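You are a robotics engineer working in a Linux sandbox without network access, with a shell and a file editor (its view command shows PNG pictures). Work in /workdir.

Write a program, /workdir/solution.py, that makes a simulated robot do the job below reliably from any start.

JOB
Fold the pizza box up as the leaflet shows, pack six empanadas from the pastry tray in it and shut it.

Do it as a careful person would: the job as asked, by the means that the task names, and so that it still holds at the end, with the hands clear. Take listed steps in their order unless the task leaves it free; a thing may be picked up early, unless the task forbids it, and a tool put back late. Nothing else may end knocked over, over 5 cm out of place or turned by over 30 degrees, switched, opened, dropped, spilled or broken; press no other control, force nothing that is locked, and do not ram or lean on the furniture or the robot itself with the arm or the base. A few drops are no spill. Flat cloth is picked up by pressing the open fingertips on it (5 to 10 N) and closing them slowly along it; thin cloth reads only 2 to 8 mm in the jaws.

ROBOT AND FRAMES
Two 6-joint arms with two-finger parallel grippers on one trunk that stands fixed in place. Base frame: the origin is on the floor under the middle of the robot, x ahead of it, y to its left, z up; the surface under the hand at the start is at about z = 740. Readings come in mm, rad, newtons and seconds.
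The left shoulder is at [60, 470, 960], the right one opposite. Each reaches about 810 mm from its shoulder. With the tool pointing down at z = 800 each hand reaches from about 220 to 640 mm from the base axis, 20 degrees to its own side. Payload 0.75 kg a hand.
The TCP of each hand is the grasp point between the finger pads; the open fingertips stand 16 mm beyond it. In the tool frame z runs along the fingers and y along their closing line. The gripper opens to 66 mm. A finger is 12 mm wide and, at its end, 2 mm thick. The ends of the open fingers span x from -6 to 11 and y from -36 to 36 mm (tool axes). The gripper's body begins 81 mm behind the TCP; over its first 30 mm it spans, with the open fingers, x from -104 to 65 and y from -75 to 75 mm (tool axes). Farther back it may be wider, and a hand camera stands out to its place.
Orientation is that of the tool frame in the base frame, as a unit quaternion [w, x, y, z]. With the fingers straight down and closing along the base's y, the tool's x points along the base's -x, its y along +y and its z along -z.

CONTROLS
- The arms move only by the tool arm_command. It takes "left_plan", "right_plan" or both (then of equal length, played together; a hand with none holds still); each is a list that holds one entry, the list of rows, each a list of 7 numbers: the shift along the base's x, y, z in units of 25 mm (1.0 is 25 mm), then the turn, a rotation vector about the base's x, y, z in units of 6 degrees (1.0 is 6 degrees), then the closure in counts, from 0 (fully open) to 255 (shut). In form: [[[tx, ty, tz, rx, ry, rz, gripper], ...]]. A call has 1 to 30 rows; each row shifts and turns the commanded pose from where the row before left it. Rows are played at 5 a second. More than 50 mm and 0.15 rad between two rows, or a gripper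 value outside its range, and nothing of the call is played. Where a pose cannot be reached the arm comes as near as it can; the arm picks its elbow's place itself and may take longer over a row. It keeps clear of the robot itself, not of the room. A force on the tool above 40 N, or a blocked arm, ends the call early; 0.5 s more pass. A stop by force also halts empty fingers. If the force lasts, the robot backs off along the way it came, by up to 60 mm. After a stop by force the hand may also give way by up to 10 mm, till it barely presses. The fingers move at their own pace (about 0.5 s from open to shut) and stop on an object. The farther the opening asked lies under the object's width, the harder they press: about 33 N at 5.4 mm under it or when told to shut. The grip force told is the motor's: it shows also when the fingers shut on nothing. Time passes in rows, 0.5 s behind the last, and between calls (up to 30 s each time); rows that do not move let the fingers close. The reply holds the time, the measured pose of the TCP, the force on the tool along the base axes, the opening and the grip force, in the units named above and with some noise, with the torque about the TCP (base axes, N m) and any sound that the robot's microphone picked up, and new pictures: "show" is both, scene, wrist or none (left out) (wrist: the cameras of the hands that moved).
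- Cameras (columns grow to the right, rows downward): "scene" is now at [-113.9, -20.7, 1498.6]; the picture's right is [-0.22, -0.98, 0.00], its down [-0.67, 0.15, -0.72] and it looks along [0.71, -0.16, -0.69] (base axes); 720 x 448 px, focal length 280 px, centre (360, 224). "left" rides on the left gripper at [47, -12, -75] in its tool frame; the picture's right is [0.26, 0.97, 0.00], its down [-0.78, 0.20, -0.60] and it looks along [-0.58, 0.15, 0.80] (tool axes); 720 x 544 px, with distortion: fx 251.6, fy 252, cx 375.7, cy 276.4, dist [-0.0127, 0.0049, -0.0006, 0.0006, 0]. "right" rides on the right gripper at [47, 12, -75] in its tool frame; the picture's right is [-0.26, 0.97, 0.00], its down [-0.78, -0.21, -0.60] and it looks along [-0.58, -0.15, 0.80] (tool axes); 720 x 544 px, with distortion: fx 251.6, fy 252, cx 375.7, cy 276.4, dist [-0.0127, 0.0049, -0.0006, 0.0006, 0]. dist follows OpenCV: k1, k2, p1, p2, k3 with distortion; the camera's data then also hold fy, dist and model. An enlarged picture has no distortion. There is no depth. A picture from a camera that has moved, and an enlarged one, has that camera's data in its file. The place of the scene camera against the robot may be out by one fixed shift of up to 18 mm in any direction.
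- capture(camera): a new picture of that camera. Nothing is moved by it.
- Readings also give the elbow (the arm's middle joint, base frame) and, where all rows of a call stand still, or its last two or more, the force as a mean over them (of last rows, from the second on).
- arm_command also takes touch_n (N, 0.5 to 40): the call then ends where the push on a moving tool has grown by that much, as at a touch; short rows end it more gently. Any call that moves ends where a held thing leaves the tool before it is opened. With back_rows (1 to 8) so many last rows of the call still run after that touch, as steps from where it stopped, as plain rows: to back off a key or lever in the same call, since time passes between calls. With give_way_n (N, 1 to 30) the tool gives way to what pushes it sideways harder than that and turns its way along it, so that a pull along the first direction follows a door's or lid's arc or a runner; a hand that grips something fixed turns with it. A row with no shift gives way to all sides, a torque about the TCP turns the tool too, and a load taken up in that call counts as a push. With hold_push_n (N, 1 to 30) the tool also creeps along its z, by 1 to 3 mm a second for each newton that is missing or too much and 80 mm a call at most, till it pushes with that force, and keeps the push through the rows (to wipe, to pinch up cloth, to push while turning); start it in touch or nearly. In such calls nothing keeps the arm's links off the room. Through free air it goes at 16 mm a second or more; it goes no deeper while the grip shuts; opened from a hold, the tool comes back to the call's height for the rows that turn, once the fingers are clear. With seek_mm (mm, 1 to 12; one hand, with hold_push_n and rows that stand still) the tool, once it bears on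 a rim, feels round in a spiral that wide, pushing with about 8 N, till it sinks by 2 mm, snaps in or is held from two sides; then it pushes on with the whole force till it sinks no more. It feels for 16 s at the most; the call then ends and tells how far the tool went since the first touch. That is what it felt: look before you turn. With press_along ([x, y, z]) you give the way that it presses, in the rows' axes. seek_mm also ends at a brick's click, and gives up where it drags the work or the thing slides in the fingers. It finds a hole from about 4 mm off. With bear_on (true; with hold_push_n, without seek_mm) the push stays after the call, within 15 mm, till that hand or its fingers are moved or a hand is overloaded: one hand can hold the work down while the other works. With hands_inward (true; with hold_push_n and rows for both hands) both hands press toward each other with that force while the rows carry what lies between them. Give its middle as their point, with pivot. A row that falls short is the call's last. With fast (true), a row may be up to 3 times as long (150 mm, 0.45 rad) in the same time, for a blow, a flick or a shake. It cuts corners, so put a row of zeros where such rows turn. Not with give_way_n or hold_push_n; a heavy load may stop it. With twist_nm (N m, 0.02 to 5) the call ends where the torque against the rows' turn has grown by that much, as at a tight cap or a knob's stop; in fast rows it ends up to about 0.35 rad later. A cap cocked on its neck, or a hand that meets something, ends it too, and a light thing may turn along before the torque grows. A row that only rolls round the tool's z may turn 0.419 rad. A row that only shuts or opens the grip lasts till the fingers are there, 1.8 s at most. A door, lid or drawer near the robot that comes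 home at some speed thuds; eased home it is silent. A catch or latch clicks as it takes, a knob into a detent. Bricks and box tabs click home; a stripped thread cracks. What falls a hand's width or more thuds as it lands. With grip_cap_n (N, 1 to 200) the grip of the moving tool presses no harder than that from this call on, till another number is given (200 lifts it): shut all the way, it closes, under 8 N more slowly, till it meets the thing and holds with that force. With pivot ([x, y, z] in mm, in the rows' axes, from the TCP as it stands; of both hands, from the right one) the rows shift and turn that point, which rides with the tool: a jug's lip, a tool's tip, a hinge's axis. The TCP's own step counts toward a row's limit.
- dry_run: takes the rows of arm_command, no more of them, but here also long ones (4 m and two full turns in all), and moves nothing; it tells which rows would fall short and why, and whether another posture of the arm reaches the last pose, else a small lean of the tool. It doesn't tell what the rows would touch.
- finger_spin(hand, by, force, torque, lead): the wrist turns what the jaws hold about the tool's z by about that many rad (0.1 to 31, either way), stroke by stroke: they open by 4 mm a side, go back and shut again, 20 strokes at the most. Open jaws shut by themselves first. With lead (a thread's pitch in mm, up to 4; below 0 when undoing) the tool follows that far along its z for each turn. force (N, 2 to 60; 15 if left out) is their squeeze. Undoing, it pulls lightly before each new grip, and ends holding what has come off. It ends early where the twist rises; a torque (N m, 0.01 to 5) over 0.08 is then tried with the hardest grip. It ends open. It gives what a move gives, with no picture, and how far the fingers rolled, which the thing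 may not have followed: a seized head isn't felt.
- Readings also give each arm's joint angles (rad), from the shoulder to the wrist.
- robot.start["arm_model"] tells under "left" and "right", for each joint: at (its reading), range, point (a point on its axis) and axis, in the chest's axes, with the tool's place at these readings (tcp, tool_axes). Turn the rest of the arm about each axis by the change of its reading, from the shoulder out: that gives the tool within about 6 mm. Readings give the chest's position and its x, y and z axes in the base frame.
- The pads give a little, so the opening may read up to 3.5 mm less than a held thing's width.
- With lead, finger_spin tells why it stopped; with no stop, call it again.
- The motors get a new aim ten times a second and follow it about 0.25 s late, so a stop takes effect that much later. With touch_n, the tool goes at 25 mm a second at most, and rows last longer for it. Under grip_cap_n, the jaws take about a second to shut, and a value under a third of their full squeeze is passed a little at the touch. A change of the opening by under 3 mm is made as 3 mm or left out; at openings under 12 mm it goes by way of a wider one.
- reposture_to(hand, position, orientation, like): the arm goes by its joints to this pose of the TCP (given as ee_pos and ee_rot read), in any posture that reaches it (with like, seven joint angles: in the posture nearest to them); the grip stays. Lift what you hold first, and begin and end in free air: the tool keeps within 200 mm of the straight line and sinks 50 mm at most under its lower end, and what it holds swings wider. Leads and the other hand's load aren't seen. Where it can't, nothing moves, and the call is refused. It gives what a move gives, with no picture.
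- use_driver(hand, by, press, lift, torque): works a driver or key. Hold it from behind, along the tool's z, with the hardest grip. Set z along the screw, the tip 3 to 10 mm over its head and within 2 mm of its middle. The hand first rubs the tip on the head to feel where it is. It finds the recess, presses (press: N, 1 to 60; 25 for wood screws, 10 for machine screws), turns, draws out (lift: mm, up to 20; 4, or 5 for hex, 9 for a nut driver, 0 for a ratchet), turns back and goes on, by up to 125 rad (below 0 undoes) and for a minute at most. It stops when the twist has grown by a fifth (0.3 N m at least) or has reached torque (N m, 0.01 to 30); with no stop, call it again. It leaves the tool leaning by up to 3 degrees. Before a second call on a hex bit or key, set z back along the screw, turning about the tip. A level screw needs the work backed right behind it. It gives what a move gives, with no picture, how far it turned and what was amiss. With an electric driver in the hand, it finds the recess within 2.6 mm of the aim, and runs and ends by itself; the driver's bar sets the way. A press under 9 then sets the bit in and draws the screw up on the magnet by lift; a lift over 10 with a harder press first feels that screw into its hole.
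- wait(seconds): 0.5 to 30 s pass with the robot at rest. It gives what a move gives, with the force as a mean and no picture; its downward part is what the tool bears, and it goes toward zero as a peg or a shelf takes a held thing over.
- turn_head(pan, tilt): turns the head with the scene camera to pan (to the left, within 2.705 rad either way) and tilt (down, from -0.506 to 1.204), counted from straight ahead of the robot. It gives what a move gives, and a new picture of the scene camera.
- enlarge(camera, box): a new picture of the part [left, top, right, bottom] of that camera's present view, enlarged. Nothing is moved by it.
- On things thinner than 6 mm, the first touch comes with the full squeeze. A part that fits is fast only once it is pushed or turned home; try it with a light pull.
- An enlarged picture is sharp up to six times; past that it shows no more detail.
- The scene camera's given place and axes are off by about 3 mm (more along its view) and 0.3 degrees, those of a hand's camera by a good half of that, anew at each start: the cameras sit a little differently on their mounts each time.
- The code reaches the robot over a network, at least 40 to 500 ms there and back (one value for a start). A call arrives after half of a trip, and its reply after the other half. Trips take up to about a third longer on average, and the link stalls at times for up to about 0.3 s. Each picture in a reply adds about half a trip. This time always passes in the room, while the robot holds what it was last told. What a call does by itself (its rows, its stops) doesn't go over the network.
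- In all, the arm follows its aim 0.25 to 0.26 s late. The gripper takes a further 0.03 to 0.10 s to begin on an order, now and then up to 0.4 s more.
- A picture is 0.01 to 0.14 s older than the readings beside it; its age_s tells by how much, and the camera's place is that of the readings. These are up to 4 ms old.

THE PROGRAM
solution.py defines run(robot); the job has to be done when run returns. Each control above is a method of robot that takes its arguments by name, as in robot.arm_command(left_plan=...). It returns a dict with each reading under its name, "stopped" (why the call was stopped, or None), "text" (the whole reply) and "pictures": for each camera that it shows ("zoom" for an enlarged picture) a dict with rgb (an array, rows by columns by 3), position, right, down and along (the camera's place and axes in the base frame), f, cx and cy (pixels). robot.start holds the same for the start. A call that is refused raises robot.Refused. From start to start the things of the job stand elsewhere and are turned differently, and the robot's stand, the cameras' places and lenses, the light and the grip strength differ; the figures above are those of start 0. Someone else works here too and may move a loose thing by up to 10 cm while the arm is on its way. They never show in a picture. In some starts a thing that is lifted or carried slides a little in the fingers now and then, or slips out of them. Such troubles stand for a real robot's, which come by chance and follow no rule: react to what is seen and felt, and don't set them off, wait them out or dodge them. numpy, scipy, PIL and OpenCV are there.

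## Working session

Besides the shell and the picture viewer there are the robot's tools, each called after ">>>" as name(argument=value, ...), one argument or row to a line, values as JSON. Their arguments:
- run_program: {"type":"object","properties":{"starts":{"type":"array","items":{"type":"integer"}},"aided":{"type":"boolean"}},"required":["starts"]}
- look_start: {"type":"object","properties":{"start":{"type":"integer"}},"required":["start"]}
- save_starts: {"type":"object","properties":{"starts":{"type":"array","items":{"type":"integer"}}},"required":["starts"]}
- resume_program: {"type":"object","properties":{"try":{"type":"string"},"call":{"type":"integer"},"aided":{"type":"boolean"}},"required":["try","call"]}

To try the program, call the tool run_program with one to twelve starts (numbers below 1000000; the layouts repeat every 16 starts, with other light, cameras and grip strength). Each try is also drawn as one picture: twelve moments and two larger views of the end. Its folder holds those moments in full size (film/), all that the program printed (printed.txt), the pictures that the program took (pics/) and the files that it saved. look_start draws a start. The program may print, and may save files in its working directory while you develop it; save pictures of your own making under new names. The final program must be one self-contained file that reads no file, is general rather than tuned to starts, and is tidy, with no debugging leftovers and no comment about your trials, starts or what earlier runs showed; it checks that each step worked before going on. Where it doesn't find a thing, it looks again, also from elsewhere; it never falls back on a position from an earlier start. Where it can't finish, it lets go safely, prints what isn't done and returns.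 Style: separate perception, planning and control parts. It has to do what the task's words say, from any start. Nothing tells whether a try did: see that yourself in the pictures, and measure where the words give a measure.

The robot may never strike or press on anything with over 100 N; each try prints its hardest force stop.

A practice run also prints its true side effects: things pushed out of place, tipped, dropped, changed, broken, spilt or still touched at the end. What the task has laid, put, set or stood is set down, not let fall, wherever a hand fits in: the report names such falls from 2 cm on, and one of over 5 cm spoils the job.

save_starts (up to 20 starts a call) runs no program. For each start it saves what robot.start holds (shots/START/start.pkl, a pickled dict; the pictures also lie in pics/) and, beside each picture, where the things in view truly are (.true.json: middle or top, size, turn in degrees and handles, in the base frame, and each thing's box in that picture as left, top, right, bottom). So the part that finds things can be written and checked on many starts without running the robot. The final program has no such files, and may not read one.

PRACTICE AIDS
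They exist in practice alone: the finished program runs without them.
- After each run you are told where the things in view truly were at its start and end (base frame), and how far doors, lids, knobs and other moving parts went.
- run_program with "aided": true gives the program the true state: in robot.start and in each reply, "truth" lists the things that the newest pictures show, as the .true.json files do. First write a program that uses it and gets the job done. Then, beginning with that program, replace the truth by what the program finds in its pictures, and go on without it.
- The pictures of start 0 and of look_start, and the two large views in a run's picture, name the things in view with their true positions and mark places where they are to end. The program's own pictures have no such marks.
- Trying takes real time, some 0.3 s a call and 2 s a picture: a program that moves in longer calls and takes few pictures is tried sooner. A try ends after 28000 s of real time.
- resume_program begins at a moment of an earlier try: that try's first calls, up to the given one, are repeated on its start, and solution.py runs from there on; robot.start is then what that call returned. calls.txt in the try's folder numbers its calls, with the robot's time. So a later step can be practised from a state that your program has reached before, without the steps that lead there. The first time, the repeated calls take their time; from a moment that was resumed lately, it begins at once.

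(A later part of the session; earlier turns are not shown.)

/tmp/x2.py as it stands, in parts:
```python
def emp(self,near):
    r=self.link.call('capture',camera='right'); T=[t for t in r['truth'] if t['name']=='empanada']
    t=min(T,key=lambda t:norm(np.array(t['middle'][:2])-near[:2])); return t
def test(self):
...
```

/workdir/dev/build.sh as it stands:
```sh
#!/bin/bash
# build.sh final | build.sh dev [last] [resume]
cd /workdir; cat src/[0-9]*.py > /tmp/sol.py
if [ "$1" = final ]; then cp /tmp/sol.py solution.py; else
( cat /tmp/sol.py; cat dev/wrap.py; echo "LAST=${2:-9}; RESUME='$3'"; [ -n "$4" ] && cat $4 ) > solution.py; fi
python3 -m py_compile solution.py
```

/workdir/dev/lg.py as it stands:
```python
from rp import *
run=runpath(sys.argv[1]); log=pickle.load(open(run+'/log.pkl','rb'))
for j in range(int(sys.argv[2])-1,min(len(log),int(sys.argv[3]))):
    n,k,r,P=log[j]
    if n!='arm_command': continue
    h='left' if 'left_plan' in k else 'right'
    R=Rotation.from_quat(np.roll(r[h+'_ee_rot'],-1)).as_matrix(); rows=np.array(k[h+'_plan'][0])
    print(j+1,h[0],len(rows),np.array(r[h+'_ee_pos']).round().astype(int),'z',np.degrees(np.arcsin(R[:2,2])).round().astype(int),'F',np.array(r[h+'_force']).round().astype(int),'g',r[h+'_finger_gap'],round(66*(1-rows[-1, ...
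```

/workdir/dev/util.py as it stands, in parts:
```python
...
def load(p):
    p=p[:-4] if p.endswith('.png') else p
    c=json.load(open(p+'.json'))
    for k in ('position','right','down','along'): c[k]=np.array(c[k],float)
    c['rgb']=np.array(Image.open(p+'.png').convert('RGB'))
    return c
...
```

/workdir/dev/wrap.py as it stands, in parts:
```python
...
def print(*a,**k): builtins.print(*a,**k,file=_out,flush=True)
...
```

```bash
cd /workdir; sed -i "s/t\['middle'\]/t['centre']/g" /tmp/x2.py; bash dev/build.sh dev 7 /workdir/runs/081_start17/ck6.pkl /tmp/x2.py; sed -n '/^# ---- .*pack/,$p' src/60_plan.py | head -150; grep -n "^def \|^class \|^[A-Z_]* = " src/60_plan.py
```

```text
5:HOVER = 75.0
6:PARKED = {"left": Pose(np.array([270.0, 560, 990]), rz(-90) @ DOWN, OPEN),
8:WAITING = Pose(np.array([360.0, -330, 1010]), DOWN, OPEN)
11:VIEWPOINTS = {
22:def viewpoints(hand, box):
28:def stands(room, tray):
40:def plan_drag(box, stand, reach, turn):
55:def drag_pose(box, spot, height, push=0):
59:class Hinge:
82:FAR_SIDE = Crease("far side", SIDE_X, 60, 180, SIDE, 1, 82, 145, 15, 42)
83:NEAR_SIDE = Crease("near side", -SIDE_X, 45, 0, SIDE, -1, 82, 145, 15, 42)
84:WALL_TOP = Crease("wall top", 0, TOP_Y, -90, TOP + INNER, -1, 63, 110, 15, 42)
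85:FRONT_WALL = Crease("front wall", 35, WALL_Y, -90, WALL + 3.5, -1, 44, 91, 8, 42, 100)
86:FAR_WING = Crease("far wing", WING_X, -330, 180, WING, -1, 90, 158, 12, 46)
87:NEAR_WING = Crease("near wing", -WING_X, -330, 0, WING, 1, 90, 158, 12, 46)
88:LID_FLAP = Crease("flap", 0, FLAP_Y, 90, FLAP, 1, 52, 104, 8, 46)
91:class Stroke:
181:def ear_pose(box, ear, angle, height, gap, push=0):
189:def front_hinge(box, along, finger=-1, tilt=0):
193:def left_hinge(box):
197:def right_hinge(box):
201:def pinning_pose(box, height, push=0, back=0):
206:def holding_pose(box, height, push=0):
212:def lid_slope(box):
216:def flap_pose(box, gap, back=0, rise=0):
222:def fork_pose(box, wing, angle, back=0):
236:def on_lid(wall, lid, reach):
241:def behind_pose(box, spot, lean=45, push=0):
246:def lid_pose(box, wall, lid, reach, push=0, clear=0):
252:AJAR = 68
255:def tuck_pose(box, flap, depth=28, clear=0, push=0):
262:SLOTS = [(x, y) for y in (-60, -2, 56) for x in (52, -52)]
263:BODY = np.array(list(itertools.product((-104, 65), (-75, 75), (-81, -111))), float)
264:TIPS = np.array(list(itertools.product((-6, 11), (-31, 31), (TIP,))), float)
273:def grip_pose(empanada, spin, lean, tilt):
282:def allowed(arm, pose, height, room):
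296:def plan_carry(arm, source, target, haul, room):
314:def carry_path(box, pick, place, haul):
327:def crowded(spot, size, others):
334:def shifting(source, target, others):
342:def free_spots(tray, others):
354:def plan_packing(left, right, loose, target, tray, room):
```

>>> resume_program(
  try="081_start17",
  call=694,
  aided=true,
)

```text
start 17: the program ran to its end; ended at 1725 s after 91 calls; force stops 0; side effects: none; picture: runs/086_start17/film.png
truly, at the start (base frame, mm): pizza box middle [456.0, -303.0, 741.0], turned -180.0 degrees; empanada middle [372.0, 192.0, 758.0], turned 6.0 degrees; pizza box inside top [456.0, -304.0, 743.0], turned -180.0 degrees; empanada middle [377.0, 109.0, 758.0], turned 2.0 degrees; empanada middle [498.0, 33.0, 758.0], turned 1.0 degrees; empanada middle [488.0, 199.0, 758.0], turned 0.0 degrees; empanada middle [493.0, 116.0, 758.0], turned 7.0 degrees; empanada middle [382.0, 26.0, 758.0], turned 8.0 degrees; pizza box right front ear middle [304.0, -165.0, 741.0], turned to 0.0 degrees (shut 90.0, open 0.0); pizza box front wall middle [455.0, -166.0, 741.0], turned to -0.0 degrees (shut 90.0, open 0.0); pizza box wall top middle [455.0, -139.0, 741.0], turned to -0.0 degrees (shut 90.0, open 0.0); pizza box inner wall middle [455.0, -111.0, 741.0], turned to 0.0 degrees (shut 90.0, open 0.0); pizza box right side middle [304.0, -303.0, 741.0], turned to 0.0 degrees (shut 90.0, open 0.0); pastry tray middle [435.0, 113.0, 746.0], turned 4.0 degrees; pizza box left front ear middle [606.0, -165.0, 741.0], turned to 0.0 degrees (shut 90.0, open 0.0); pizza box left side middle [607.0, -303.0, 741.0], turned to 0.0 degrees (shut 90.0, open 0.0)
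truly, at the end (base frame, mm): pizza box middle [401.0, -217.0, 741.0], turned 179.0 degrees; empanada middle [374.0, 198.0, 758.0], turned 4.0 degrees; pizza box inside top [401.0, -218.0, 743.0], turned 179.0 degrees; empanada middle [378.0, 115.0, 758.0], turned 0.0 degrees; empanada middle [498.0, 40.0, 758.0], turned 1.0 degrees; empanada middle [491.0, 204.0, 758.0], turned -1.0 degrees; empanada middle [495.0, 123.0, 758.0], turned 7.0 degrees; empanada middle [385.0, 30.0, 758.0], turned 6.0 degrees; pastry tray middle [437.0, 121.0, 746.0], turned 2.0 degrees; pizza box wall top middle [402.0, -108.0, 791.0], turned to 81.4 degrees (shut 90.0, open 0.0); pizza box front wall middle [402.0, -105.0, 766.0], turned to 89.5 degrees (shut 90.0, open 0.0); pizza box inner wall middle [402.0, -112.0, 768.0], turned to 97.7 degrees (shut 90.0, open 0.0); pizza box right front ear middle [304.0, -107.0, 767.0], turned to 89.6 degrees (shut 90.0, open 0.0); pizza box right side middle [274.0, -215.0, 766.0], turned to 88.8 degrees (shut 90.0, open 0.0); pizza box left side middle [528.0, -218.0, 766.0], turned to 89.2 degrees (shut 90.0, open 0.0); pizza box right back ear middle [300.0, -327.0, 767.0], turned to 82.9 degrees (shut 90.0, open 0.0)
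truly, parts that move: pizza box right front ear turns from 90 (shut) to 0 (open) degrees: 0 at the start, 0 to 89.6 on the way, 89.6 at the end; pizza box front wall turns from 90 (shut) to 0 (open) degrees: -0 at the start, -0 to 89.5 on the way, 89.5 at the end; pizza box wall top turns from 90 (shut) to 0 (open) degrees: -0 at the start, -0 to 81.4 on the way, 81.4 at the end; pizza box inner wall turns from 90 (shut) to 0 (open) degrees: 0 at the start, 0 to 97.7 on the way, 97.7 at the end; pizza box right side turns from 90 (shut) to 0 (open) degrees: 0 at the start, 0 to 88.8 on the way, 88.8 at the end; pizza box left front ear turns from 90 (shut) to 0 (open) degrees: 0 at the start, 0 to 89.6 on the way, 89.6 at the end; pizza box left side turns from 90 (shut) to 0 (open) degrees: 0 at the start, 0 to 89.2 on the way, 89.2 at the end; pizza box lid flap turns from 90 (shut) to 0 (open) degrees: 50.4 at the start, 50.4 to 50.4 on the way, 50.4 at the end
```

```bash
cd /workdir; d=$(ls -d runs/* | tail -1); echo $d; tail -30 $d/out.txt | cut -c1-260
```

```text
runs/086_start17
== packing six empanadas
  look#2 405,-213,-0 e[3.4 4.  0.3] s0.66  bw=13/10 l=4/8 
  hover err [6.2 4.1] -1 scene err [4.1 3.7]
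[ 0.1  0.  -1. ] {'name': 'empanada', 'centre': [382.0, 26.0, 758.0], 'size': [95.0, 47.0, 29.0], 'yaw': 8.0, 'tilt': 0, 'foot_top_z': [744.0, 773.0]}
push 3 -1.6 [-4. -8.  7.]
push 6 -1.7 [-3. -7. 10.]
push 9 -1.7 [ 1.  0. 15.]
push 6 -1.5 [ 3.  4. -1.]
push 3 -0.4 [ 4.  7. -3.]
push 0 0.9 [ 4.  6. -3.]
h 0.7 4.7 5.0 gap 44.8 44.8 45.1 f 4.5 True rise -0.5 [380.0, 23.0, 758.0]
h 2 2.5 2.8 gap 45.1 44.4 44.4 f 5.7 True rise 5.0 [382.0, 29.0, 764.0]
h 4 5.4 3.1 gap 44.8 44.8 44.8 f 4.2 True rise 8.8 [382.0, 26.0, 767.0]
h 6 9.8 8.9 gap 45.1 44.8 44.8 f 3.7 True rise 1.0 [381.0, 24.0, 760.0]
h 8 8.5 9.3 gap 44.8 44.8 44.8 f 4.5 True rise 12.7 [382.0, 29.0, 771.0]
   stop#74 held
h 11 12.3 17.0 gap 36.4 36.4 20.6 f 4.1 False rise 7.7 [382.0, 32.0, 758.0]
   stop#84 held
h 14 24.3 16.8 gap 37.8 36.0 24.8 f 5.4 False rise 5.6 [385.0, 30.0, 758.0]
CK7 call 89 t 1724 real 161 bw=10 fbe=84 ffe=90 fs=89 fw=96 f=50 fw=90 iw=98 l=8 nbe=83 nfe=90 ns=89 nw=94 wt=81 [ 401.2 -216.6   -0.6]
DONE ([], [[437.0, 121.0]])
END real 163 cpu 1
```

```bash
cd /workdir; sed -n '1,58p;205,371p' src/60_plan.py; cat src/45_eyes.py
```

```text
# =============================================================================
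# Planning
# =============================================================================

HOVER = 75.0
PARKED = {"left": Pose(np.array([270.0, 560, 990]), rz(-90) @ DOWN, OPEN),
          "right": Pose(np.array([280.0, -720, 1000]), DOWN, OPEN)}
WAITING = Pose(np.array([360.0, -330, 1010]), DOWN, OPEN)

# Hand poses for learning what an arm's readings are out by: place in the box frame, and turns.
VIEWPOINTS = {
    "right": [((-60, -120, 240), 5, 5, 0), ((-30, -100, 115), 10, -10, 100),
              ((-80, -120, 110), 30, 20, 35), ((-30, 95, 120), 0, 30, 10),
              ((40, 60, 120), -30, -20, -35), ((20, -20, 130), 25, -20, -80),
              ((60, -190, 125), 15, 0, -85)],
    "left": [((-40, 250, 145), -20, 10, -40), ((-80, 170, 125), -25, 0, -50),
             ((-5, 295, 235), -55, -15, -100), ((10, 155, 140), -40, -15, -120),
             ((0, 230, 150), -50, 20, -125), ((-10, 225, 220), -15, -25, -200),
             ((-30, 265, 130), -15, -20, -180)]}


def viewpoints(hand, box):
    origin = np.array([np.clip(box["x"], 370, 440), box["y"], TABLE])
    return [Pose(origin + place, rx(a) @ ry(b) @ rz(c) @ DOWN, OPEN)
            for place, a, b, c in VIEWPOINTS[hand]]


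def stands(room, tray):
    """Where the box should stand for each part of the work: in reach, clear of leaflet and tray."""
    edge = float(tray[:, 1].min())
    return {"far side": (min(420, room - 202), min(-340, edge - 245)),
            "near side": (min(445, room - 134), min(-340, edge - 245)),
            "far ears": (min(410, room - 235), min(-370, edge - 245)),
            "wall top": (392, min(-305, edge - 245)),
            "front wall": (403, min(-262, edge - 188)),
            "lid": (min(425, room - 138), -335),
            "packing": (405, min(-215, edge - 138))}


def plan_drag(box, stand, reach, turn):
    """The spot of the card for a fingertip to drag next, and the box as it should then stand;
    None if it stands within reach of its place and is turned by less than turn."""
    away = norm(box.origin[:2] - stand)
    if abs(box["yaw"]) > turn and away < 60 + 10 * abs(box["yaw"]) and lid_slope(box) < 4:
        side = -1 if box.at(-98, -345, 0)[0] > 315 else 1
        turned = box.changed({"yaw": box["yaw"] - np.clip(1.6 * box["yaw"], -16, 16)})
        x, y, _ = turned.origin + box.at(0, 60, 0) - turned.at(0, 60, 0)
        return (98 * side, -345), turned.changed({"x": x, "y": y})
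    if away > reach:
        x, y = box.origin[:2] + (stand - box.origin[:2]) * (1.05 + 3 / away)
        return (0, -75), box.changed({"x": x, "y": y})
    return None


def drag_pose(box, spot, height, push=0):
    return tip_pose(box.at(*spot, CARD + height), ry(6) @ rz(90) @ DOWN, 0, -push * UP)



def holding_pose(box, height, push=0):
    """The shut left hand on top of the front wall, to hold the box down."""
    return tip_pose(box.at(-30, WALL_Y - 7.5, WALL + 6 + height),
                    box.axes @ rx(-33) @ rz(-90) @ DOWN, 0, -push * UP)


def lid_slope(box):
    return box["back wall"] + box["lid"]


def flap_pose(box, gap, back=0, rise=0):
    """The right hand astride the flap, with lid and back wall raised further by the angle rise."""
    turn, shift = box.changed({"back wall": box["back wall"] + rise}).frame("flap")
    return tip_pose(turn @ [0, FLAP_Y - 17 - back, CARD / 2] + shift, turn @ rx(90) @ DOWN, gap)


def fork_pose(box, wing, angle, back=0):
    """The right hand as a fork on the raised lid: one fingertip on the lid beside a wing's crease,
    and the other finger under the wing's end, which it holds at this angle."""
    side, slope, lever, depth = np.sign(PANELS[wing].hinge[0]), 38, 25, 19
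    across = 3 + lever * cos(angle)
    below = 6 + (depth * sin(slope) + CARD + 4 - lever * sin(angle)) / cos(slope)
    y = -358.5 + (below - 6) * sin(slope) + depth * cos(slope)
    turn, shift = box.frame("lid")
    twist = np.degrees(np.arctan2(below, across))
    axes = turn @ rx(90 - slope) @ rz(-90 - side * twist) @ DOWN
    return tip_pose(turn @ [side * (WING_X - 3), y, CARD + 4] + shift - back * axes[:, 2], axes,
                    np.hypot(across, below), finger=-side)


def on_lid(wall, lid, reach):
    """The point (Y, z) of the lid that lies this far from its crease."""
    return np.array([-WALL_Y, CARD / 2]) + WALL * swing(wall) + reach * swing(wall + lid)


def behind_pose(box, spot, lean=45, push=0):
    """The shut right hand, coming from behind the box, with its tip at a point (Y, z)."""
    return tip_pose(box.at(0, *spot), box.axes @ rx(lean) @ rz(90) @ DOWN, 0, -push * UP)


def lid_pose(box, wall, lid, reach, push=0, clear=0):
    """The right hand's tip on the outside of the lid."""
    spot = on_lid(wall, lid, reach) + (2 + clear) * swing(wall + lid - 90)
    return behind_pose(box, spot, np.interp(wall + lid, [60, 150], [45, 30]), push)


AJAR = 68


def tuck_pose(box, flap, depth=28, clear=0, push=0):
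    """The shut left hand's slanted side against the flap's edge, with the lid ajar."""
    y, z = on_lid(90, AJAR, LID) + FLAP * swing(90 + AJAR + flap)
    tip = box.at(-40, y + 3.5 + clear - depth * np.tan(np.radians(10)), z - depth)
    return tip_pose(tip, box.axes @ rx(-30) @ DOWN, 0, box.axes @ [0, -push, 0])


SLOTS = [(x, y) for y in (-60, -2, 56) for x in (52, -52)]
BODY = np.array(list(itertools.product((-104, 65), (-75, 75), (-81, -111))), float)
TIPS = np.array(list(itertools.product((-6, 11), (-31, 31), (TIP,))), float)
OVER_TRAY, OVER_OTHERS, OVER_WALL = 14.0, 44.0, 62.0

# A way of carrying: how far the hand may tilt, how high its body has to stay where it sets down,
# and how high it lifts. A tilted grip holds less well, so it only serves to shift things on the tray.
Haul = namedtuple("Haul", "tilt clearance lift")
INTO_BOX, ON_TRAY = Haul(0, 60, OVER_OTHERS), Haul(18, 42, OVER_OTHERS)


def grip_pose(empanada, spin, lean, tilt):
    """The fingers astride an empanada, their tips just clear of what it lies on."""
    axes = rz(empanada.yaw + spin) @ ry(lean) @ rx(tilt) @ DOWN
    height = empanada.floor + 3.5 - 0.06 * abs(tilt) - (TIPS @ axes[2]).min()
    point = np.array([*empanada.centre, height])
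    return Pose(point - np.array([*axes[:2, 2], 0]) * (height - empanada.floor - 12) / -axes[2, 2],
                axes, OPEN - abs(tilt) / 2)


def allowed(arm, pose, height, room):
    """The joints for a pose if the arm has it to spare and the hand's body is clear, else None."""
    body = pose.point + BODY @ pose.axes.T
    if body[:, 2].min() < TABLE + height or (body[:, 0] > room + 0.45 * (body[:, 2] - TABLE)).any():
        return None
    joints = arm.model.solve(pose)
    if joints is None or joints[2] < 0.68 or joints[4] < 0.2 or abs(joints[[3, 5]]).max() > 2.8:
        return None
    point, axes, _, _ = forward(arm.hand, joints)
    away, aside = np.degrees(np.arcsin([-axes[0, 2], abs(axes[1, 2])]))
    plate = np.interp(away, [-30, 0, 8, 24], [300, 255, 231, 215]) + aside * (0.4 if away > 0 else 0)
    return joints if point[0] + 8 * axes[0, 2] > plate else None


def plan_carry(arm, source, target, haul, room):
    """The easiest pair of grip poses, with its cost, for taking an empanada to a place; or None."""
    best = None
    for lean, tilt in itertools.product(range(-36, 37, 4), range(-haul.tilt, haul.tilt + 1, 6)):
        effort = abs(lean) + 5 * abs(tilt)
        if best and effort > best[0]:
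            continue
        ends = [[(pose, joints) for pose in (grip_pose(thing, spin, lean, tilt) for spin in (0, 180))
                 if (joints := allowed(arm, pose, height, room)) is not None]
                for thing, height in ((source, ON_TRAY.clearance), (target, haul.clearance))]
        for (pick, a), (place, b) in itertools.product(*ends):
            cost = effort + 5 * abs(a - b).sum() + 3 * (abs(a[5]) + abs(b[5]))
            turn = np.degrees(max(norm(rotvec(pick.axes @ place.axes.T)), abs(a[5] - b[5])))
            if turn < 150 and (best is None or cost < best[0]):
                best = cost, pick, place
    return best


def carry_path(box, pick, place, haul):
    """From pick to over place, low down except where the way crosses one of the box's walls."""
    spin, way = rotvec(place.axes @ pick.axes.T), place.point - pick.point
    poses = [shifted(pick, haul.lift * UP, 0)]
    for t in np.linspace(0, 1, int(norm(way) / 25) + 2)[1:]:
        x, y, _ = box.local(pick.point + t * way)
        outside = max(abs(x) - SIDE_X, abs(y) - WALL_Y)
        lift = np.interp(abs(outside), [65, 90], [OVER_WALL, haul.lift]) if haul is INTO_BOX \
            else haul.lift
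        poses.append(Pose(pick.point + t * way + lift * UP, rotation(t * spin) @ pick.axes, 0))
    return poses


def crowded(spot, size, others):
    """Whether an oblong of this size round a spot overlaps any of the other empanadas."""
    return any(cv2.rotatedRectangleIntersection((tuple(spot.centre), size, spot.yaw),
                                                (tuple(e.centre), (95, 47), e.yaw))[0]
               for e in others)


def shifting(source, target, others):
    """How to shift an empanada on the tray: just clear of it where no other lies in the way."""
    way = [Empanada(source.centre + t * (target.centre - source.centre),
                    source.yaw + t * wrap(target.yaw - source.yaw, 180)) for t in np.linspace(0, 1, 12)]
    blocked = source.floor < target.floor or any(crowded(spot, (108, 66), others) for spot in way)
    return ON_TRAY if blocked else ON_TRAY._replace(lift=OVER_TRAY)


def free_spots(tray, others):
    """Places on the tray with room for an empanada and the fingers."""
    spots = []
    for side in (tray[1] - tray[0], tray[2] - tray[1]):
        yaw = float(np.degrees(np.arctan2(side[1], side[0])))
        axes = rz(yaw)[:2, :2]
        low, high = (tray @ axes).min(axis=0) + [60, 48], (tray @ axes).max(axis=0) - [60, 48]
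        for spot in itertools.product(*np.linspace(low, high, 7).T):
            spots.append(Empanada(axes @ spot, yaw))
    return [spot for spot in spots if not crowded(spot, (108, 88), others)]


def plan_packing(left, right, loose, target, tray, room):
    """The next carry (arm, empanada, place, haul): into the box if the right hand has an empanada
    in reach, else to a place on the tray where it has."""
    for empanada in loose:
        if plan_carry(right, empanada, target, INTO_BOX, room):
            return right, empanada, target, INTO_BOX
    spots = sorted(((plan[0], spot) for spot in free_spots(tray, loose)
                    if (plan := plan_carry(right, spot, target, INTO_BOX, room))), key=itemgetter(0))
    for empanada in loose:
        ways = [(onward + plan[0], arm, spot) for onward, spot in spots[:20] for arm in (left, right)
                if (plan := plan_carry(arm, empanada, spot, ON_TRAY, room))]
        if ways:
            _, arm, spot = min(ways, key=itemgetter(0))
            others = [other for other in loose if other is not empanada]
            return arm, empanada, spot, shifting(empanada, spot, others)
    raise Failure("no empanada is in reach")


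TRAY_SIDE = np.array([[x, y, TABLE] for x in (230, 680) for y in (-170, 400)])
FAR_SIDE_OF_TABLE = np.array([[x, y, TABLE] for x in (450, 900) for y in (-620, 60)])


class SceneCamera:
    """The head's camera, with what has been found out about where it really is."""

    def __init__(self, link):
        self.link, self.error, self.whole = link, np.zeros(6), None

    def turn(self, pan, tilt):
        self.whole = View(self.link.call("turn_head", pan=pan, tilt=tilt)["pictures"]["scene"], True)
        return self.whole.moved(self.error)

    def enlarge(self, points, margin):
        """A new, enlarged picture of these points with a margin of table around them."""
        around = np.vstack([points + [x, y, 0] for x in (-margin, margin) for y in (-margin, margin)])
        pixels = self.whole.moved(self.error).project(around)
        size = np.array(self.whole.tone.shape[::-1])
        extent = size * np.clip((np.ptp(pixels, axis=0) / size).max(), 1 / 6, 1)
        corner = np.clip((pixels.min(axis=0) + pixels.max(axis=0) - extent) / 2, 0, size - extent)
        box = np.r_[corner, corner + extent].astype(int).tolist()
        picture = self.link.call("enlarge", camera="scene", box=box)["pictures"]["zoom"]
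        return View(picture, True).moved(self.error)

    def show(self, box):
        return self.enlarge(np.vstack(box.outlines()), 45)

    def calibrate(self, box):
        """Takes the camera's height and tilt from the known size of the blank."""
        view = self.show(box)
        box, (seen,) = fit(box, [view], PLACE, [(10, 0.3)], (10, 5, 3, 2, 2))
        self.error += np.r_[seen.position - view.position,
                            np.degrees(rotvec(seen.axes @ view.axes.T))]
        return box


def align(box, view, doubt):
    """A hand's view, with its camera put where the box's edges show it to be."""
    if doubt > 1.5:
        seen = slide(box, view, 48, 8, pitch=3.0)[0]
        turn = np.array([0, 0, box["yaw"] - seen["yaw"]])
        place = box.origin + rz(turn[2]) @ (view.position - seen.origin)
        view = view.moved(np.r_[place - view.position, turn])
    reaches = (24, 16, 8, 4) if doubt > 1.5 else (12, 6, 3)
    return fit(box, [view], [], [(2.5 * doubt, 0.6 * doubt)], reaches)[1][0]


def track(box, scene, wrist, folds):
    """The box as the views show it now, and the hand's view (if any) with its camera put right.

    folds is a list of dicts; each gives the angles to be tried together for one or two creases.
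    """
    box = locate(box, scene, 120, 30)
    views = [scene] + ([align(box, wrist, 1)] if wrist else [])
    for angles in folds:
        box = likeliest(box, views, [dict(zip(angles, values))
                                     for values in itertools.product(*angles.values())])
    if wrist and folds:
        views[1] = align(box, wrist, 1)
    names = PLACE + list({name: 0 for angles in folds for name in angles})
    box, views = fit(box, views, names, [None, (2.0, 0.5)][:len(views)], (4, 2, 2))
    return box, views[1] if wrist else None
```

```bash
cd /workdir; for s in 23; do grep -n "^CK" runs/081_start$s/out.txt | cut -c1-60; awk '/== packing/{f=1} f' runs/081_start$s/out.txt | cut -c1-220 | head -50; done; ls runs | grep 081; grep -h "^CK6" runs/081_*/out.txt | cut -c1-30; cat dev/wrap.py
```

```text
15:CK0 call 38 t 94 real 97  [ 408.8 -211.2   -7.6]
85:CK1 call 308 t 672 real 881 fbe=-8 ffe=-8 fs=85 nbe=-15 n
103:CK2 call 383 t 848 real 1135 fbe=83 ffe=82 fs=81 nbe=82 
134:CK3 call 478 t 1055 real 1395 fbe=83 ffe=81 fs=81 iw=20 
148:CK4 call 574 t 1236 real 1652 fbe=83 ffe=90 fs=90 fw=90 
179:CK5 call 691 t 1513 real 2062 bw=5 fbe=83 ffe=90 fs=90 f
209:CK6 call 814 t 1828 real 2481 bw=8 fbe=83 ffe=90 fs=89 f
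== packing six empanadas
  look#817 404,-211,2 e[-0.7 -1.8 -0. ] s0.64  bw=9/8 l=11/13 
  hover err [3.3 1.2] 3 scene err [ 4.8 -2.8]
  grip right 46.0 True lean [-0.9 24. ]
  carry right [319.8 134.2] True ([(56, -58, 17, -1, 0)], [])
  look#836 404,-211,2 e[-0.7 -1.6 -0.1] s0.64  bw=9/8 l=11/13 
  hover err [ 3.  -2.6] 0 scene err [ 2.8 -1.4]
  grip left 45.2 True lean [0. 0.]
  carry left [400.8 138.6] True ([(56, -58, 17, -1, 0)], [[396.0, 198.0]])
  look#858 404,-211,2 e[-0.7 -1.6 -0.1] s0.65  bw=9/8 l=11/13 
  hover err [3.1 0.4] 2 scene err [ 3.3 -2. ]
  grip right 46.0 True lean [-1.7 23.9]
  carry right [312.3 135. ] True ([(56, -58, 17, -1, 0), (-48, -60, 17, 0, 0)], [])
  look#877 404,-211,2 e[-0.7 -1.7 -0. ] s0.64  bw=9/8 l=11/13 
  hover err [ 2.9 -3.5] 1 scene err [ 3.  -2.5]
  grip left 45.2 True lean [0. 0.]
  carry left [484.  141.5] True ([(56, -58, 17, -1, 0), (-48, -60, 17, 0, 0)], [[396.0, 198.0]])
  look#899 404,-211,2 e[-0.7 -1.6 -0.1] s0.66  bw=9/8 l=11/13 
  hover err [2.3 0.7] 2 scene err [ 2.6 -1.5]
  grip right 46.0 True lean [-1.7 23.9]
  carry right [304.6 138.5] True ([(56, -64, 17, -1, 0), (-49, -60, 17, 0, 0), (54, -2, 17, -1, 0)], [])
  look#919 404,-210,2 e[-0.7 -1.7  0.2] s0.63  bw=9/8 l=11/13 
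  hover err [ 3.1 -3.5] 1 scene err [ 3.5 -2.7]
  grip left 45.2 True lean [0. 0.]
   stop#930 held carry:1752
  carry left [314.5 250.3] False ([(56, -64, 17, -1, 0), (-49, -60, 17, 0, 0), (54, -2, 17, -1, 0)], [[396.0, 198.0]])
  look#938 404,-211,2 e[-0.7 -1.9  0.2] s0.66  bw=9/8 l=11/13 
  hover 0
  carry left [315.5 244.4] False ([(56, -64, 17, -1, 0), (-49, -60, 17, 0, 0), (54, -2, 17, -1, 0)], [[396.0, 198.0]])
  look#948 404,-211,2 e[-0.7 -1.8  0.2] s0.64  bw=9/8 l=11/13 
FAILED Failure('no empanada is in reach') ['pack:1812', 'insist:1950', 'insist:1434', 'a:1948', 'pack_one:1791', 'plan_packing:1302'] bw=8 fbe=83 ffe=90 fs=89 fw=99 f=49 fw=90 iw=99 l=13 nbe=82 nfe=90 ns=89 nw=97 wt=80 [
END real 2761 cpu 136
081_start16
081_start17
081_start18
081_start20
081_start22
081_start23
081_start25
081_start26
081_start27
081_start28
081_start29
081_start30
CK6 call 694 t 1586 real 2148 
CK6 call 650 t 1504 real 2008 
CK6 call 820 t 1804 real 2462 
CK6 call 814 t 1828 real 2481 
CK6 call 811 t 1915 real 2569 


# ---------------- dev wrapper ----------------
import pickle, sys, types, builtins, traceback, time as _time, os
_m=types.ModuleType('sol'); _m.__dict__.update(globals()); sys.modules['sol']=_m
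for _c in list(globals().values()):
    if isinstance(_c,type) and _c.__module__==Job.__module__ and _c is not Job: _c.__module__='sol'
_out=open('out.txt','w')
def print(*a,**k): builtins.print(*a,**k,file=_out,flush=True)
np.set_printoptions(precision=1,suppress=True,linewidth=200)
_NAME={'left':'far','right':'near'}
def _name(n):
    n=n.replace('pizza box ','').replace('lid wing','wing').replace('lid flap','flap')
    return ' '.join(_NAME.get(w,w) for w in n.split())
_PIV={'pizza box':(0,0),'back wall':(0,-111.6),'front wall':(0,111.6),'far side':(126.5,0),'near side':(-126.5,0)}
def _truepose(T):
    a=[];b=[]
    for t in T:
        n=_name(t['name'])
        if n in _PIV: a.append(_PIV[n]); b.append(t.get('pivot',t['centre'])[:2])
    if len(a)<3: return None
    a=np.array(a,float);b=np.array(b,float);a0,b0=a.mean(0),b.mean(0);H=(a-a0).T@(b-b0); y=np.degrees(np.arctan2(H[0,1]-H[1,0],H[0,0]+H[1,1]))
    return np.r_[b0-rz(y)[:2,:2]@a0,y]
_ab=lambda n:''.join(w[0] for w in n.split())
class D: T={}; log=[]; n=0; job=None; pics=[]; E=[]; last=[]
_call=Link.call
def call(self,name,**k):
    r=_call(self,name,**k); D.n+=1
    T=r.get('truth',[]); D.T.update({_name(t['name']):t['now'] for t in T if 'now' in t}); p=_truepose(T)
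    if p is not None: D.T['pose']=p
    if name=='enlarge' or r['pictures']: D.last=T
    D.log.append((name,k,{a:b for a,b in r.items() if a!='pictures'},{a:{x:y for x,y in b.items() if x!='rgb'} for a,b in r['pictures'].items()}))
    if r.get('stopped'):
        s=r['stopped']; f=sys._getframe(); st=[]
        while f: st.append(f); f=f.f_back
        where=[f"{f.f_code.co_name}:{f.f_lineno}" for f in st if 'Job' in f.f_code.co_qualname][:1]
        print(f'   stop#{D.n}','held' if 'held thing' in s else s.split('(')[1][:62],*where)
    for l in r['text'].split('\n'):
        if 'out of reach' in l or 'heard' in l: print(f'   !!#{D.n}',l.replace('out of reach, approached as far as the arm can','OOR')[:130])
    return r
Link.call=call
_track=track; CHEAT=False
def track(box,scene,wrist,folds):
    b,seen=_track(box,scene,wrist,folds); names=list({n:0 for a in folds for n in a})
    e=(np.array([b[k] for k in PLACE])-D.T['pose']) if 'pose' in D.T else ''
    s=' '.join(f"{_ab(n)}={b[n]:.0f}/{D.T.get(n,np.nan):.0f}" for n in names)
    w=f"w{agreement(b,seen):.2f} {seen.position-wrist.position}" if wrist else ''
    D.pics.append((D.n,dict(box.state),dict(b.state),D.job.camera.error.copy(),wrist and (wrist.position,wrist.axes),dict(D.T),folds,bool(wrist)))
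    bad={n:D.T[n] for n in names if n in D.T and abs(b[n]-D.T[n])>7}
    print(f"  look#{D.n} {b['x']:.0f},{b['y']:.0f},{b['yaw']:.0f} e{e} s{agreement(b,scene):.2f}",w,s,'WRONG' if bad else '')
    return (b.changed(bad) if CHEAT else b),seen
_learn=Calibration.learn
def learn(self,S):
    _learn(self,S)
    if len(S)!=1: print('  learn',len(S),[round(float(norm(self.camera(a).position-b.position)),1) for a,b in S])
Calibration.learn=learn
def _wrapm(name,after=None):
    f=getattr(Job,name)
    def g(self,*a,**k):
        r=f(self,*a,**k); after(self,a,r); return r
    setattr(Job,name,g)
def _all(job):
    if 'truth' not in job.link.robot.start: return ''
    r=job.link.call('capture',camera='scene'); return ' '.join(f"{_ab(n)}={v:.0f}" for n,v in sorted(D.T.items()) if n!='pose' and abs(v)>.9)+f" {D.T.get('pose')}"
_insist=Job.insist
def insist(self,attempt,tries,trouble):
    def a(c):
        try: return attempt(c)
        except Blocked as e: print('  BLOCKED',e,[f'{f.name}:{f.lineno}' for f in traceback.extract_tb(e.__traceback__)][1:4]); raise
    return _insist(self,a,tries,trouble)
Job.insist=insist
_wrapm('stroke',lambda s,a,r:print(f'  stroke {a[0].panel} aim {a[1]} sq {a[2]} full {r}'))
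_place=Job.place
def place(self,*a):
    n=D.n; _place(self,*a)
    if D.n>n: print(f'  placed {a[0]} in {D.n-n}')
Job.place=place
_wrapm('look_at_tray',lambda s,a,r:print('  tray',s.tray.mean(0),s.tray[:,1].min().round(),'room',s.room))
_wrapm('calibrate',lambda s,a,r:print('  cal',a[0].hand,len(a[0].model.samples),np.degrees(a[0].model.values[:12]),a[0].model.values[12:]))
_wrapm('raise_front',lambda s,a,r:print('  raised',_all(s)))
_wrapm('push_inner_wall',lambda s,a,r:print('  pushed',_all(s)))
_wrapm('bring_lid_over',lambda s,a,r:print('  over',_all(s)))
_wrapm('tuck_and_press',lambda s,a,r:print('  tucked',_all(s)))
_wrapm('grip',lambda s,a,r:print('  grip',a[0].hand,a[0].gap,r,'lean',np.degrees(np.arcsin(a[1].axes[:2,2]))))
def _emps(job):
    if 'truth' not in job.link.robot.start: return ''
    T=job.link.call('capture',camera='scene')['truth']; p=D.T['pose']; b=Box(*p)
    return [(*b.local(np.array(t['centre'])).round().astype(int).tolist(),int(wrap(t['yaw']-p[2],180)),t['tilt']) for t in T if t['name']=='empanada' and b.local(np.array(t['centre']))[1]<125],[t['centre'][:2] for t in T if 'tray' in t['name']]
_wrapm('carry',lambda s,a,r:print('  carry',a[0].hand,a[1].centre,r,_emps(s)))
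_find=find_empanadas
def find_empanadas(view,centre,half):
    E=_find(view,centre,half); T=[t for t in D.last if t['name']=='empanada']
    if half==120:
        e=[e for e in E if norm(e.centre-centre)<35]
        if e and T: t=min(T,key=lambda t:norm(t['centre'][:2]-e[0].centre)); print('  hover err',e[0].centre-t['centre'][:2],round(wrap(e[0].yaw-t['yaw'],180)),'scene err',centre-t['centre'][:2])
        else: print('  hover',len(e))
    return E
def _save(job,i):
    rob=job.link.robot; rd=job.link.readings; job.link.robot=job.link.readings=None
    pickle.dump((job.__dict__,D.T),open(f'ck{i}.pkl','wb')); job.link.robot=rob; job.link.readings=rd
def run(robot):
    job=Job(robot); first=0; D.job=job
    if RESUME:
        job.__dict__,D.T=pickle.load(open(RESUME,'rb')); job.link.robot=robot; job.link.readings=robot.start; first=int(RESUME[-5])+1; job.link.arms=[job.left,job.right]
    steps=job.steps(); t0=_time.time()
    try:
        for i,(name,step) in list(enumerate(steps))[first:LAST+1]:
            print('==',name); step(); job.link.wait(.5); _save(job,i); n=D.n
            print(f'CK{i} call {n} t {job.link.readings["time_s"]:.0f} real {_time.time()-t0:.0f}',_all(job))
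        print('DONE',_emps(job))
    except (Failure,robot.Refused) as e:
        print('FAILED',repr(e),[f'{f.name}:{f.lineno}' for f in traceback.extract_tb(e.__traceback__)][1:],_all(job)); job.let_go()
    except Exception: print(traceback.format_exc())
    print('END real',round(_time.time()-t0),'cpu',round(_time.process_time()))
    pickle.dump(D.log,open('log.pkl','wb')); pickle.dump(D.pics,open('looks.pkl','wb'))
_wrapm('lift_lid',lambda s,a,r:print('  lifted',a,_all(s)))
_wrapm('fork_wing',lambda s,a,r:print('  forked',a,_all(s)))
_wait=Link.wait
def wait(self,seconds):
    _wait(self,seconds)
    if seconds==8 and sys._getframe(1).f_code.co_name!='stroke': print('  holding',_all(D.job))
Link.wait=wait
```

```bash
cd /workdir; cd dev; python3 lg.py 081_start23 924 940 | cut -c1-200; cd ..; ls runs/081_start23/pics | tail -22; cat dev/sheet.py | head -20
```

```text
924 l 2 [312 254 836] z [-1 -2] F [-1  2  2] g 65.9 66 f 0  
925 l 3 [308 255 803] z [-1 -1] F [ 0 -1  1] g 65.9 66 f 0  
926 l 3 [312 253 772] z [-1 -1] F [-1 -1  2] g 65.9 66 f 0  
927 l 2 [312 254 766] z [ 0 -1] F [0 0 4] g 65.9 66 f 0  
928 l 9 [312 256 764] z [-1 -1] F [-1 -1  3] g 45.2 0 f 4  
929 l 2 [312 256 764] z [-1 -1] F [ 0 -1  3] g 45.2 0 f 4  
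930 l 7 [310 140 777] z [-1 -1] F [ 2 -2  0] g 22.6 0 f 0 STOP 
931 l 3 [311 138 778] z [-1 -1] F [-2  2  0] g 55.8 56 f 0  
932 l 4 [312 135 844] z [ 0 -2] F [ 1  0 -3] g 55.8 56 f 0  
934 l 3 [308 139 872] z [-1 -1] F [ 0  0 -4] g 55.8 56 f 0  
935 l 30 [358 455 967] z [ 0 -2] F [5 0 0] g 65.9 66 f 0  
936 l 17 [270 563 991] z [ 1 -2] F [4 1 0] g 65.9 66 f 0  
937 r 2 [ 352 -328 1000] z [-1  2] F [4 2 1] g 65.9 66 f 0  
940 l 30 [341 306 867] z [ 0 -1] F [-4  1  1] g 65.9 66 f 0  
953_scene.json
953_scene.png
958_zoom.json
958_zoom.png
959_zoom.json
959_zoom.png
962_right.json
962_right.png
975_scene.json
975_scene.png
978_zoom.json
978_zoom.png
979_zoom.json
979_zoom.png
982_left.json
982_left.png
992_scene.json
992_scene.png
997_zoom.json
997_zoom.png
998_zoom.json
998_zoom.png
import sys,glob
from PIL import Image, ImageDraw
def sheet(files,out,cols=4,w=400,crop=None):
    ims=[Image.open(f).convert('RGB') for f in files]
    if crop: ims=[i.crop(crop) for i in ims]
    hs=[int(i.height*w/i.width) for i in ims]; h=max(hs)
    W=Image.new('RGB',(cols*w,h*((len(ims)+cols-1)//cols)))
    for k,(i,f) in enumerate(zip(ims,files)):
        i=i.resize((w,hs[k]),Image.LANCZOS); ImageDraw.Draw(i).text((3,3),f.split('/')[-1][:-4],fill=(255,255,0))
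        W.paste(i,((k%cols)*w,(k//cols)*h))
    W.save(out)
if __name__=='__main__':
    cols,w=int(sys.argv[1]),int(sys.argv[2]); sheet(sys.argv[3:],'v/s.png',cols,w)
```

```bash
cd /workdir; ls runs/081_start23/pics | grep -E "^10[0-9][0-9]" | grep png; python3 dev/sheet.py 3 520 $(ls runs/081_start23/pics/10[0-9][0-9]*.png | tail -6)
```

```text
1001_left.png
1002_scene.png
1007_zoom.png
1008_zoom.png
1009_scene.png
```

View /workdir/v/s.png

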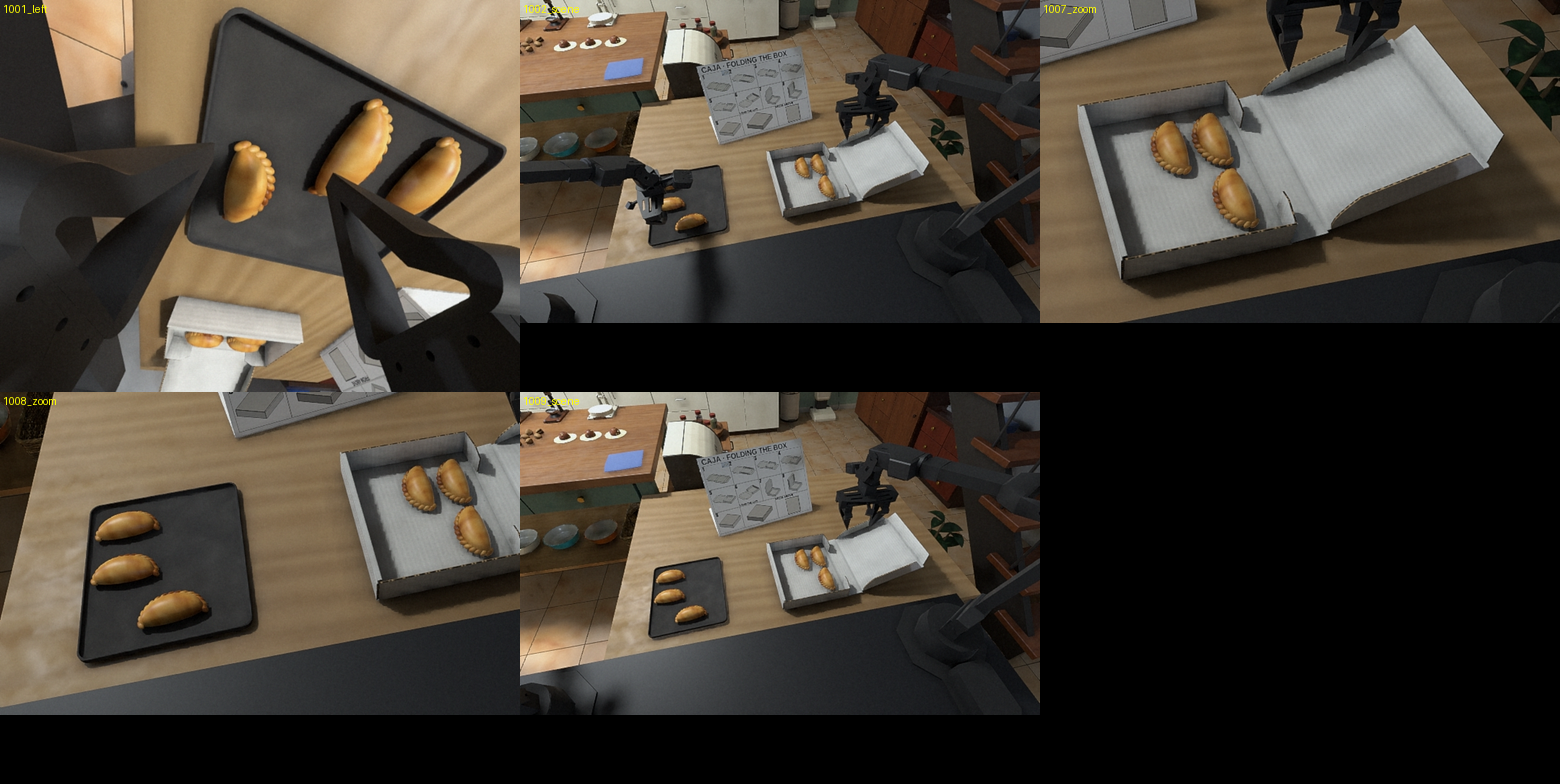

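```bash
cd /workdir; ls runs/081_start17; awk '/== packing/{f=1} f' runs/081_start17/out.txt | cut -c1-200 | grep -v "look#" | head -50; for s in 20 22 30; do echo == $s; awk '/== packing/{f=1} f' runs/081_start$s/out.txt | cut -c1-100 | grep -E "grip|stop|heard" | head -50; done
```

```text
calls.txt
ck0.pkl
ck1.pkl
ck2.pkl
ck3.pkl
ck4.pkl
ck5.pkl
ck6.pkl
film
film.png
log.pkl
looks.pkl
out.txt
pics
printed.txt
solution.py
== packing six empanadas
  hover err [6.7 4.3] -1 scene err [5.1 3.9]
  grip right 46.5 True lean [7.9 1. ]
  carry right [387.1  29.9] True ([(47, -59, 17, 1, 0)], [])
  hover err [5.5 3.8] -1 scene err [4.2 3.8]
  grip left 45.1 True lean [0. 0.]
  carry left [381.2 112.8] True ([(48, -59, 17, 1, 0)], [[435.0, 113.0]])
  hover err [5.8 3.7] -1 scene err [4.2 4.2]
  grip right 45.1 True lean [4.  0.2]
   stop#750 held carry:1752
  carry right [385.2  26.2] False ([(47, -59, 17, 1, 0)], [[435.0, 113.0]])
  hover err [6.  3.5] -1 scene err [5.  4.2]
  grip right 45.8 True lean [0. 0.]
   stop#769 held carry:1752
  carry right [383.    8.2] False ([(48, -58, 17, 1, 0)], [])
  hover err [5.7 3.9] -1 scene err [4.1 3.9]
  grip left 44.8 True lean [12.  -0.1]
  carry left [503.1  41.9] True ([(48, -58, 17, 1, 0)], [[437.0, 118.0]])
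  hover err [6.  4.3] 0 scene err [5.8 5. ]
  grip right 45.1 True lean [8.  0.4]
  carry right [384.8  33. ] True ([(48, -58, 17, 1, 0), (-55, -59, 17, 1, 0)], [])
  hover err [4.8 5.1] -1 scene err [4.9 5. ]
  grip left 45.1 True lean [0. 0.]
   stop#829 held carry:1752
  carry left [499.9 125. ] False ([(48, -58, 17, 1, 0), (-55, -59, 17, 1, 0)], [[437.0, 118.0]])
FAILED Failure('no empanada is in reach') ['pack:1812', 'insist:1950', 'insist:1434', 'a:1948', 'pack_one:1791', 'plan_packing:1302'] bw=10 fbe=84 ffe=90 fs=89 fw=96 f=50 fw=90 iw=98 l=8 nbe=83 nfe=90
END real 2463 cpu 121
== 20
  grip right 44.5 True lean [ 2.6 19.8]
  grip right 45.2 True lean [-0.2 20. ]
  grip left 40.0 True lean [  5.2 -33.4]
   stop#715 held carry:1752
  grip left 42.0 True lean [  7.8 -25.3]
   stop#736 held carry:1752
  grip left 39.6 True lean [  8.1 -25.2]
   stop#757 held carry:1752
  grip left 38.2 True lean [  8.6 -25.1]
   stop#778 held carry:1752
  grip left 44.9 True lean [  2.3 -36.3]
  grip right 44.2 True lean [ 0.1 16. ]
  grip left 45.1 True lean [0. 0.]
  grip right 44.7 True lean [ 1.6 15.9]
  grip left 43.3 True lean [0. 0.]
  grip right 43.5 True lean [ 1.4 15.9]
== 22
  grip right 45.5 True lean [0. 0.]
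  grip right 44.8 True lean [0. 0.]
  grip right 45.8 True lean [-0.2 12. ]
  grip right 45.1 True lean [ 1.7 15.9]
== 30
  grip right 44.6 True lean [ 1.5 11.9]
  grip right 45.0 True lean [ 4.1 15.4]
  grip left 45.4 True lean [-5.8  1.5]
  grip right 45.7 True lean [ 1.8 11.9]
  grip left 45.0 True lean [0. 0.]
  grip right 45.4 True lean [1.6 7.8]
  grip left 44.3 True lean [0. 0.]
```

```bash
cd /workdir/dev; python3 - <<'E'
import pickle
L=pickle.load(open('../runs/081_start17/log.pkl','rb'))
import numpy as np
for n in (750,769,829):
    name,k,r,_=L[n-1]; h='right' if 'right_plan' in k else 'left'
    rows=np.array(k[h+'_plan'][0]); print(n,len(rows),np.cumsum(rows[:,:3]*25,0).round().astype(int).tolist())
    print('  before',L[n-2][2][h+'_ee_pos'],L[n-2][2][h+'_finger_gap'],L[n-2][2][h+'_finger_force'],L[n-2][2]['time_s'],'after',r[h+'_ee_pos'],r[h+'_finger_gap'],r['time_s'],r['stopped'])
    print('  ',[l for l in r['text'].split('\n') if 'heard' in l or 'sound' in l])
L=pickle.load(open('../runs/081_start23/log.pkl','rb'))
for n in (930,):
    name,k,r,_=L[n-1]; h='right' if 'right_plan' in k else 'left'
    rows=np.array(k[h+'_plan'][0]); print(n,len(rows),np.cumsum(rows[:,:3]*25,0).round().astype(int).tolist())
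    print('  before',L[n-2][2][h+'_ee_pos'],L[n-2][2][h+'_finger_gap'],L[n-2][2][h+'_finger_force'],L[n-2][2]['time_s'],'after',r[h+'_ee_pos'],r[h+'_finger_gap'],r['time_s'],r['stopped'])
E
```

```text
750 16 [[3, 4, 28], [5, 9, 57], [4, 8, 79], [1, -19, 72], [-2, -45, 79], [-6, -70, 85], [-9, -95, 83], [-12, -120, 81], [-15, -145, 79], [-18, -170, 77], [-21, -195, 71], [-24, -219, 62], [-28, -244, 62], [-31, -269, 63], [-35, -294, 70], [-35, -294, 70]]
  before [384.0, 19.3, 760.8] 45.1 3.7 1699.7 after [371.3, -92.9, 827.4] 24.1 1702.7 stopped in row 8 (right hand): the held thing left the tool; the commanded pose is now the measured one
   []
769 15 [[1, 2, 25], [1, 1, 46], [-3, -25, 43], [-6, -49, 55], [-9, -72, 53], [-11, -96, 52], [-14, -119, 50], [-17, -143, 48], [-20, -166, 46], [-23, -190, 35], [-26, -213, 31], [-29, -236, 32], [-32, -260, 34], [-35, -284, 40], [-35, -284, 40]]
  before [381.8, -1.0, 763.6] 45.8 2.6 1737.3 after [357.4, -204.1, 813.9] 32.2 1740.7 stopped in row 12 (right hand): the held thing left the tool; the commanded pose is now the measured one
   []
829 8 [[7, -6, 44], [-13, -21, 41], [-32, -36, 41], [-51, -52, 40], [-70, -68, 40], [-90, -84, 40], [-112, -95, 18], [-112, -95, 18]]
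  before [494.7, 124.0, 760.5] 45.1 4.1 1866.3 after [386.0, 33.3, 778.1] 32.9 1868.8 stopped in row 8 (left hand): the held thing left the tool; the commanded pose is now the measured one
   []
930 7 [[6, -6, 27], [3, -27, 17], [2, -50, 17], [1, -73, 18], [0, -96, 18], [-1, -119, 18], [-1, -119, 18]]
  before [311.9, 255.5, 763.6] 45.2 3.6 2065.3 after [310.1, 139.6, 777.2] 22.6 2068.1 stopped in row 7 (left hand): the held thing left the tool; the commanded pose is now the measured one
```

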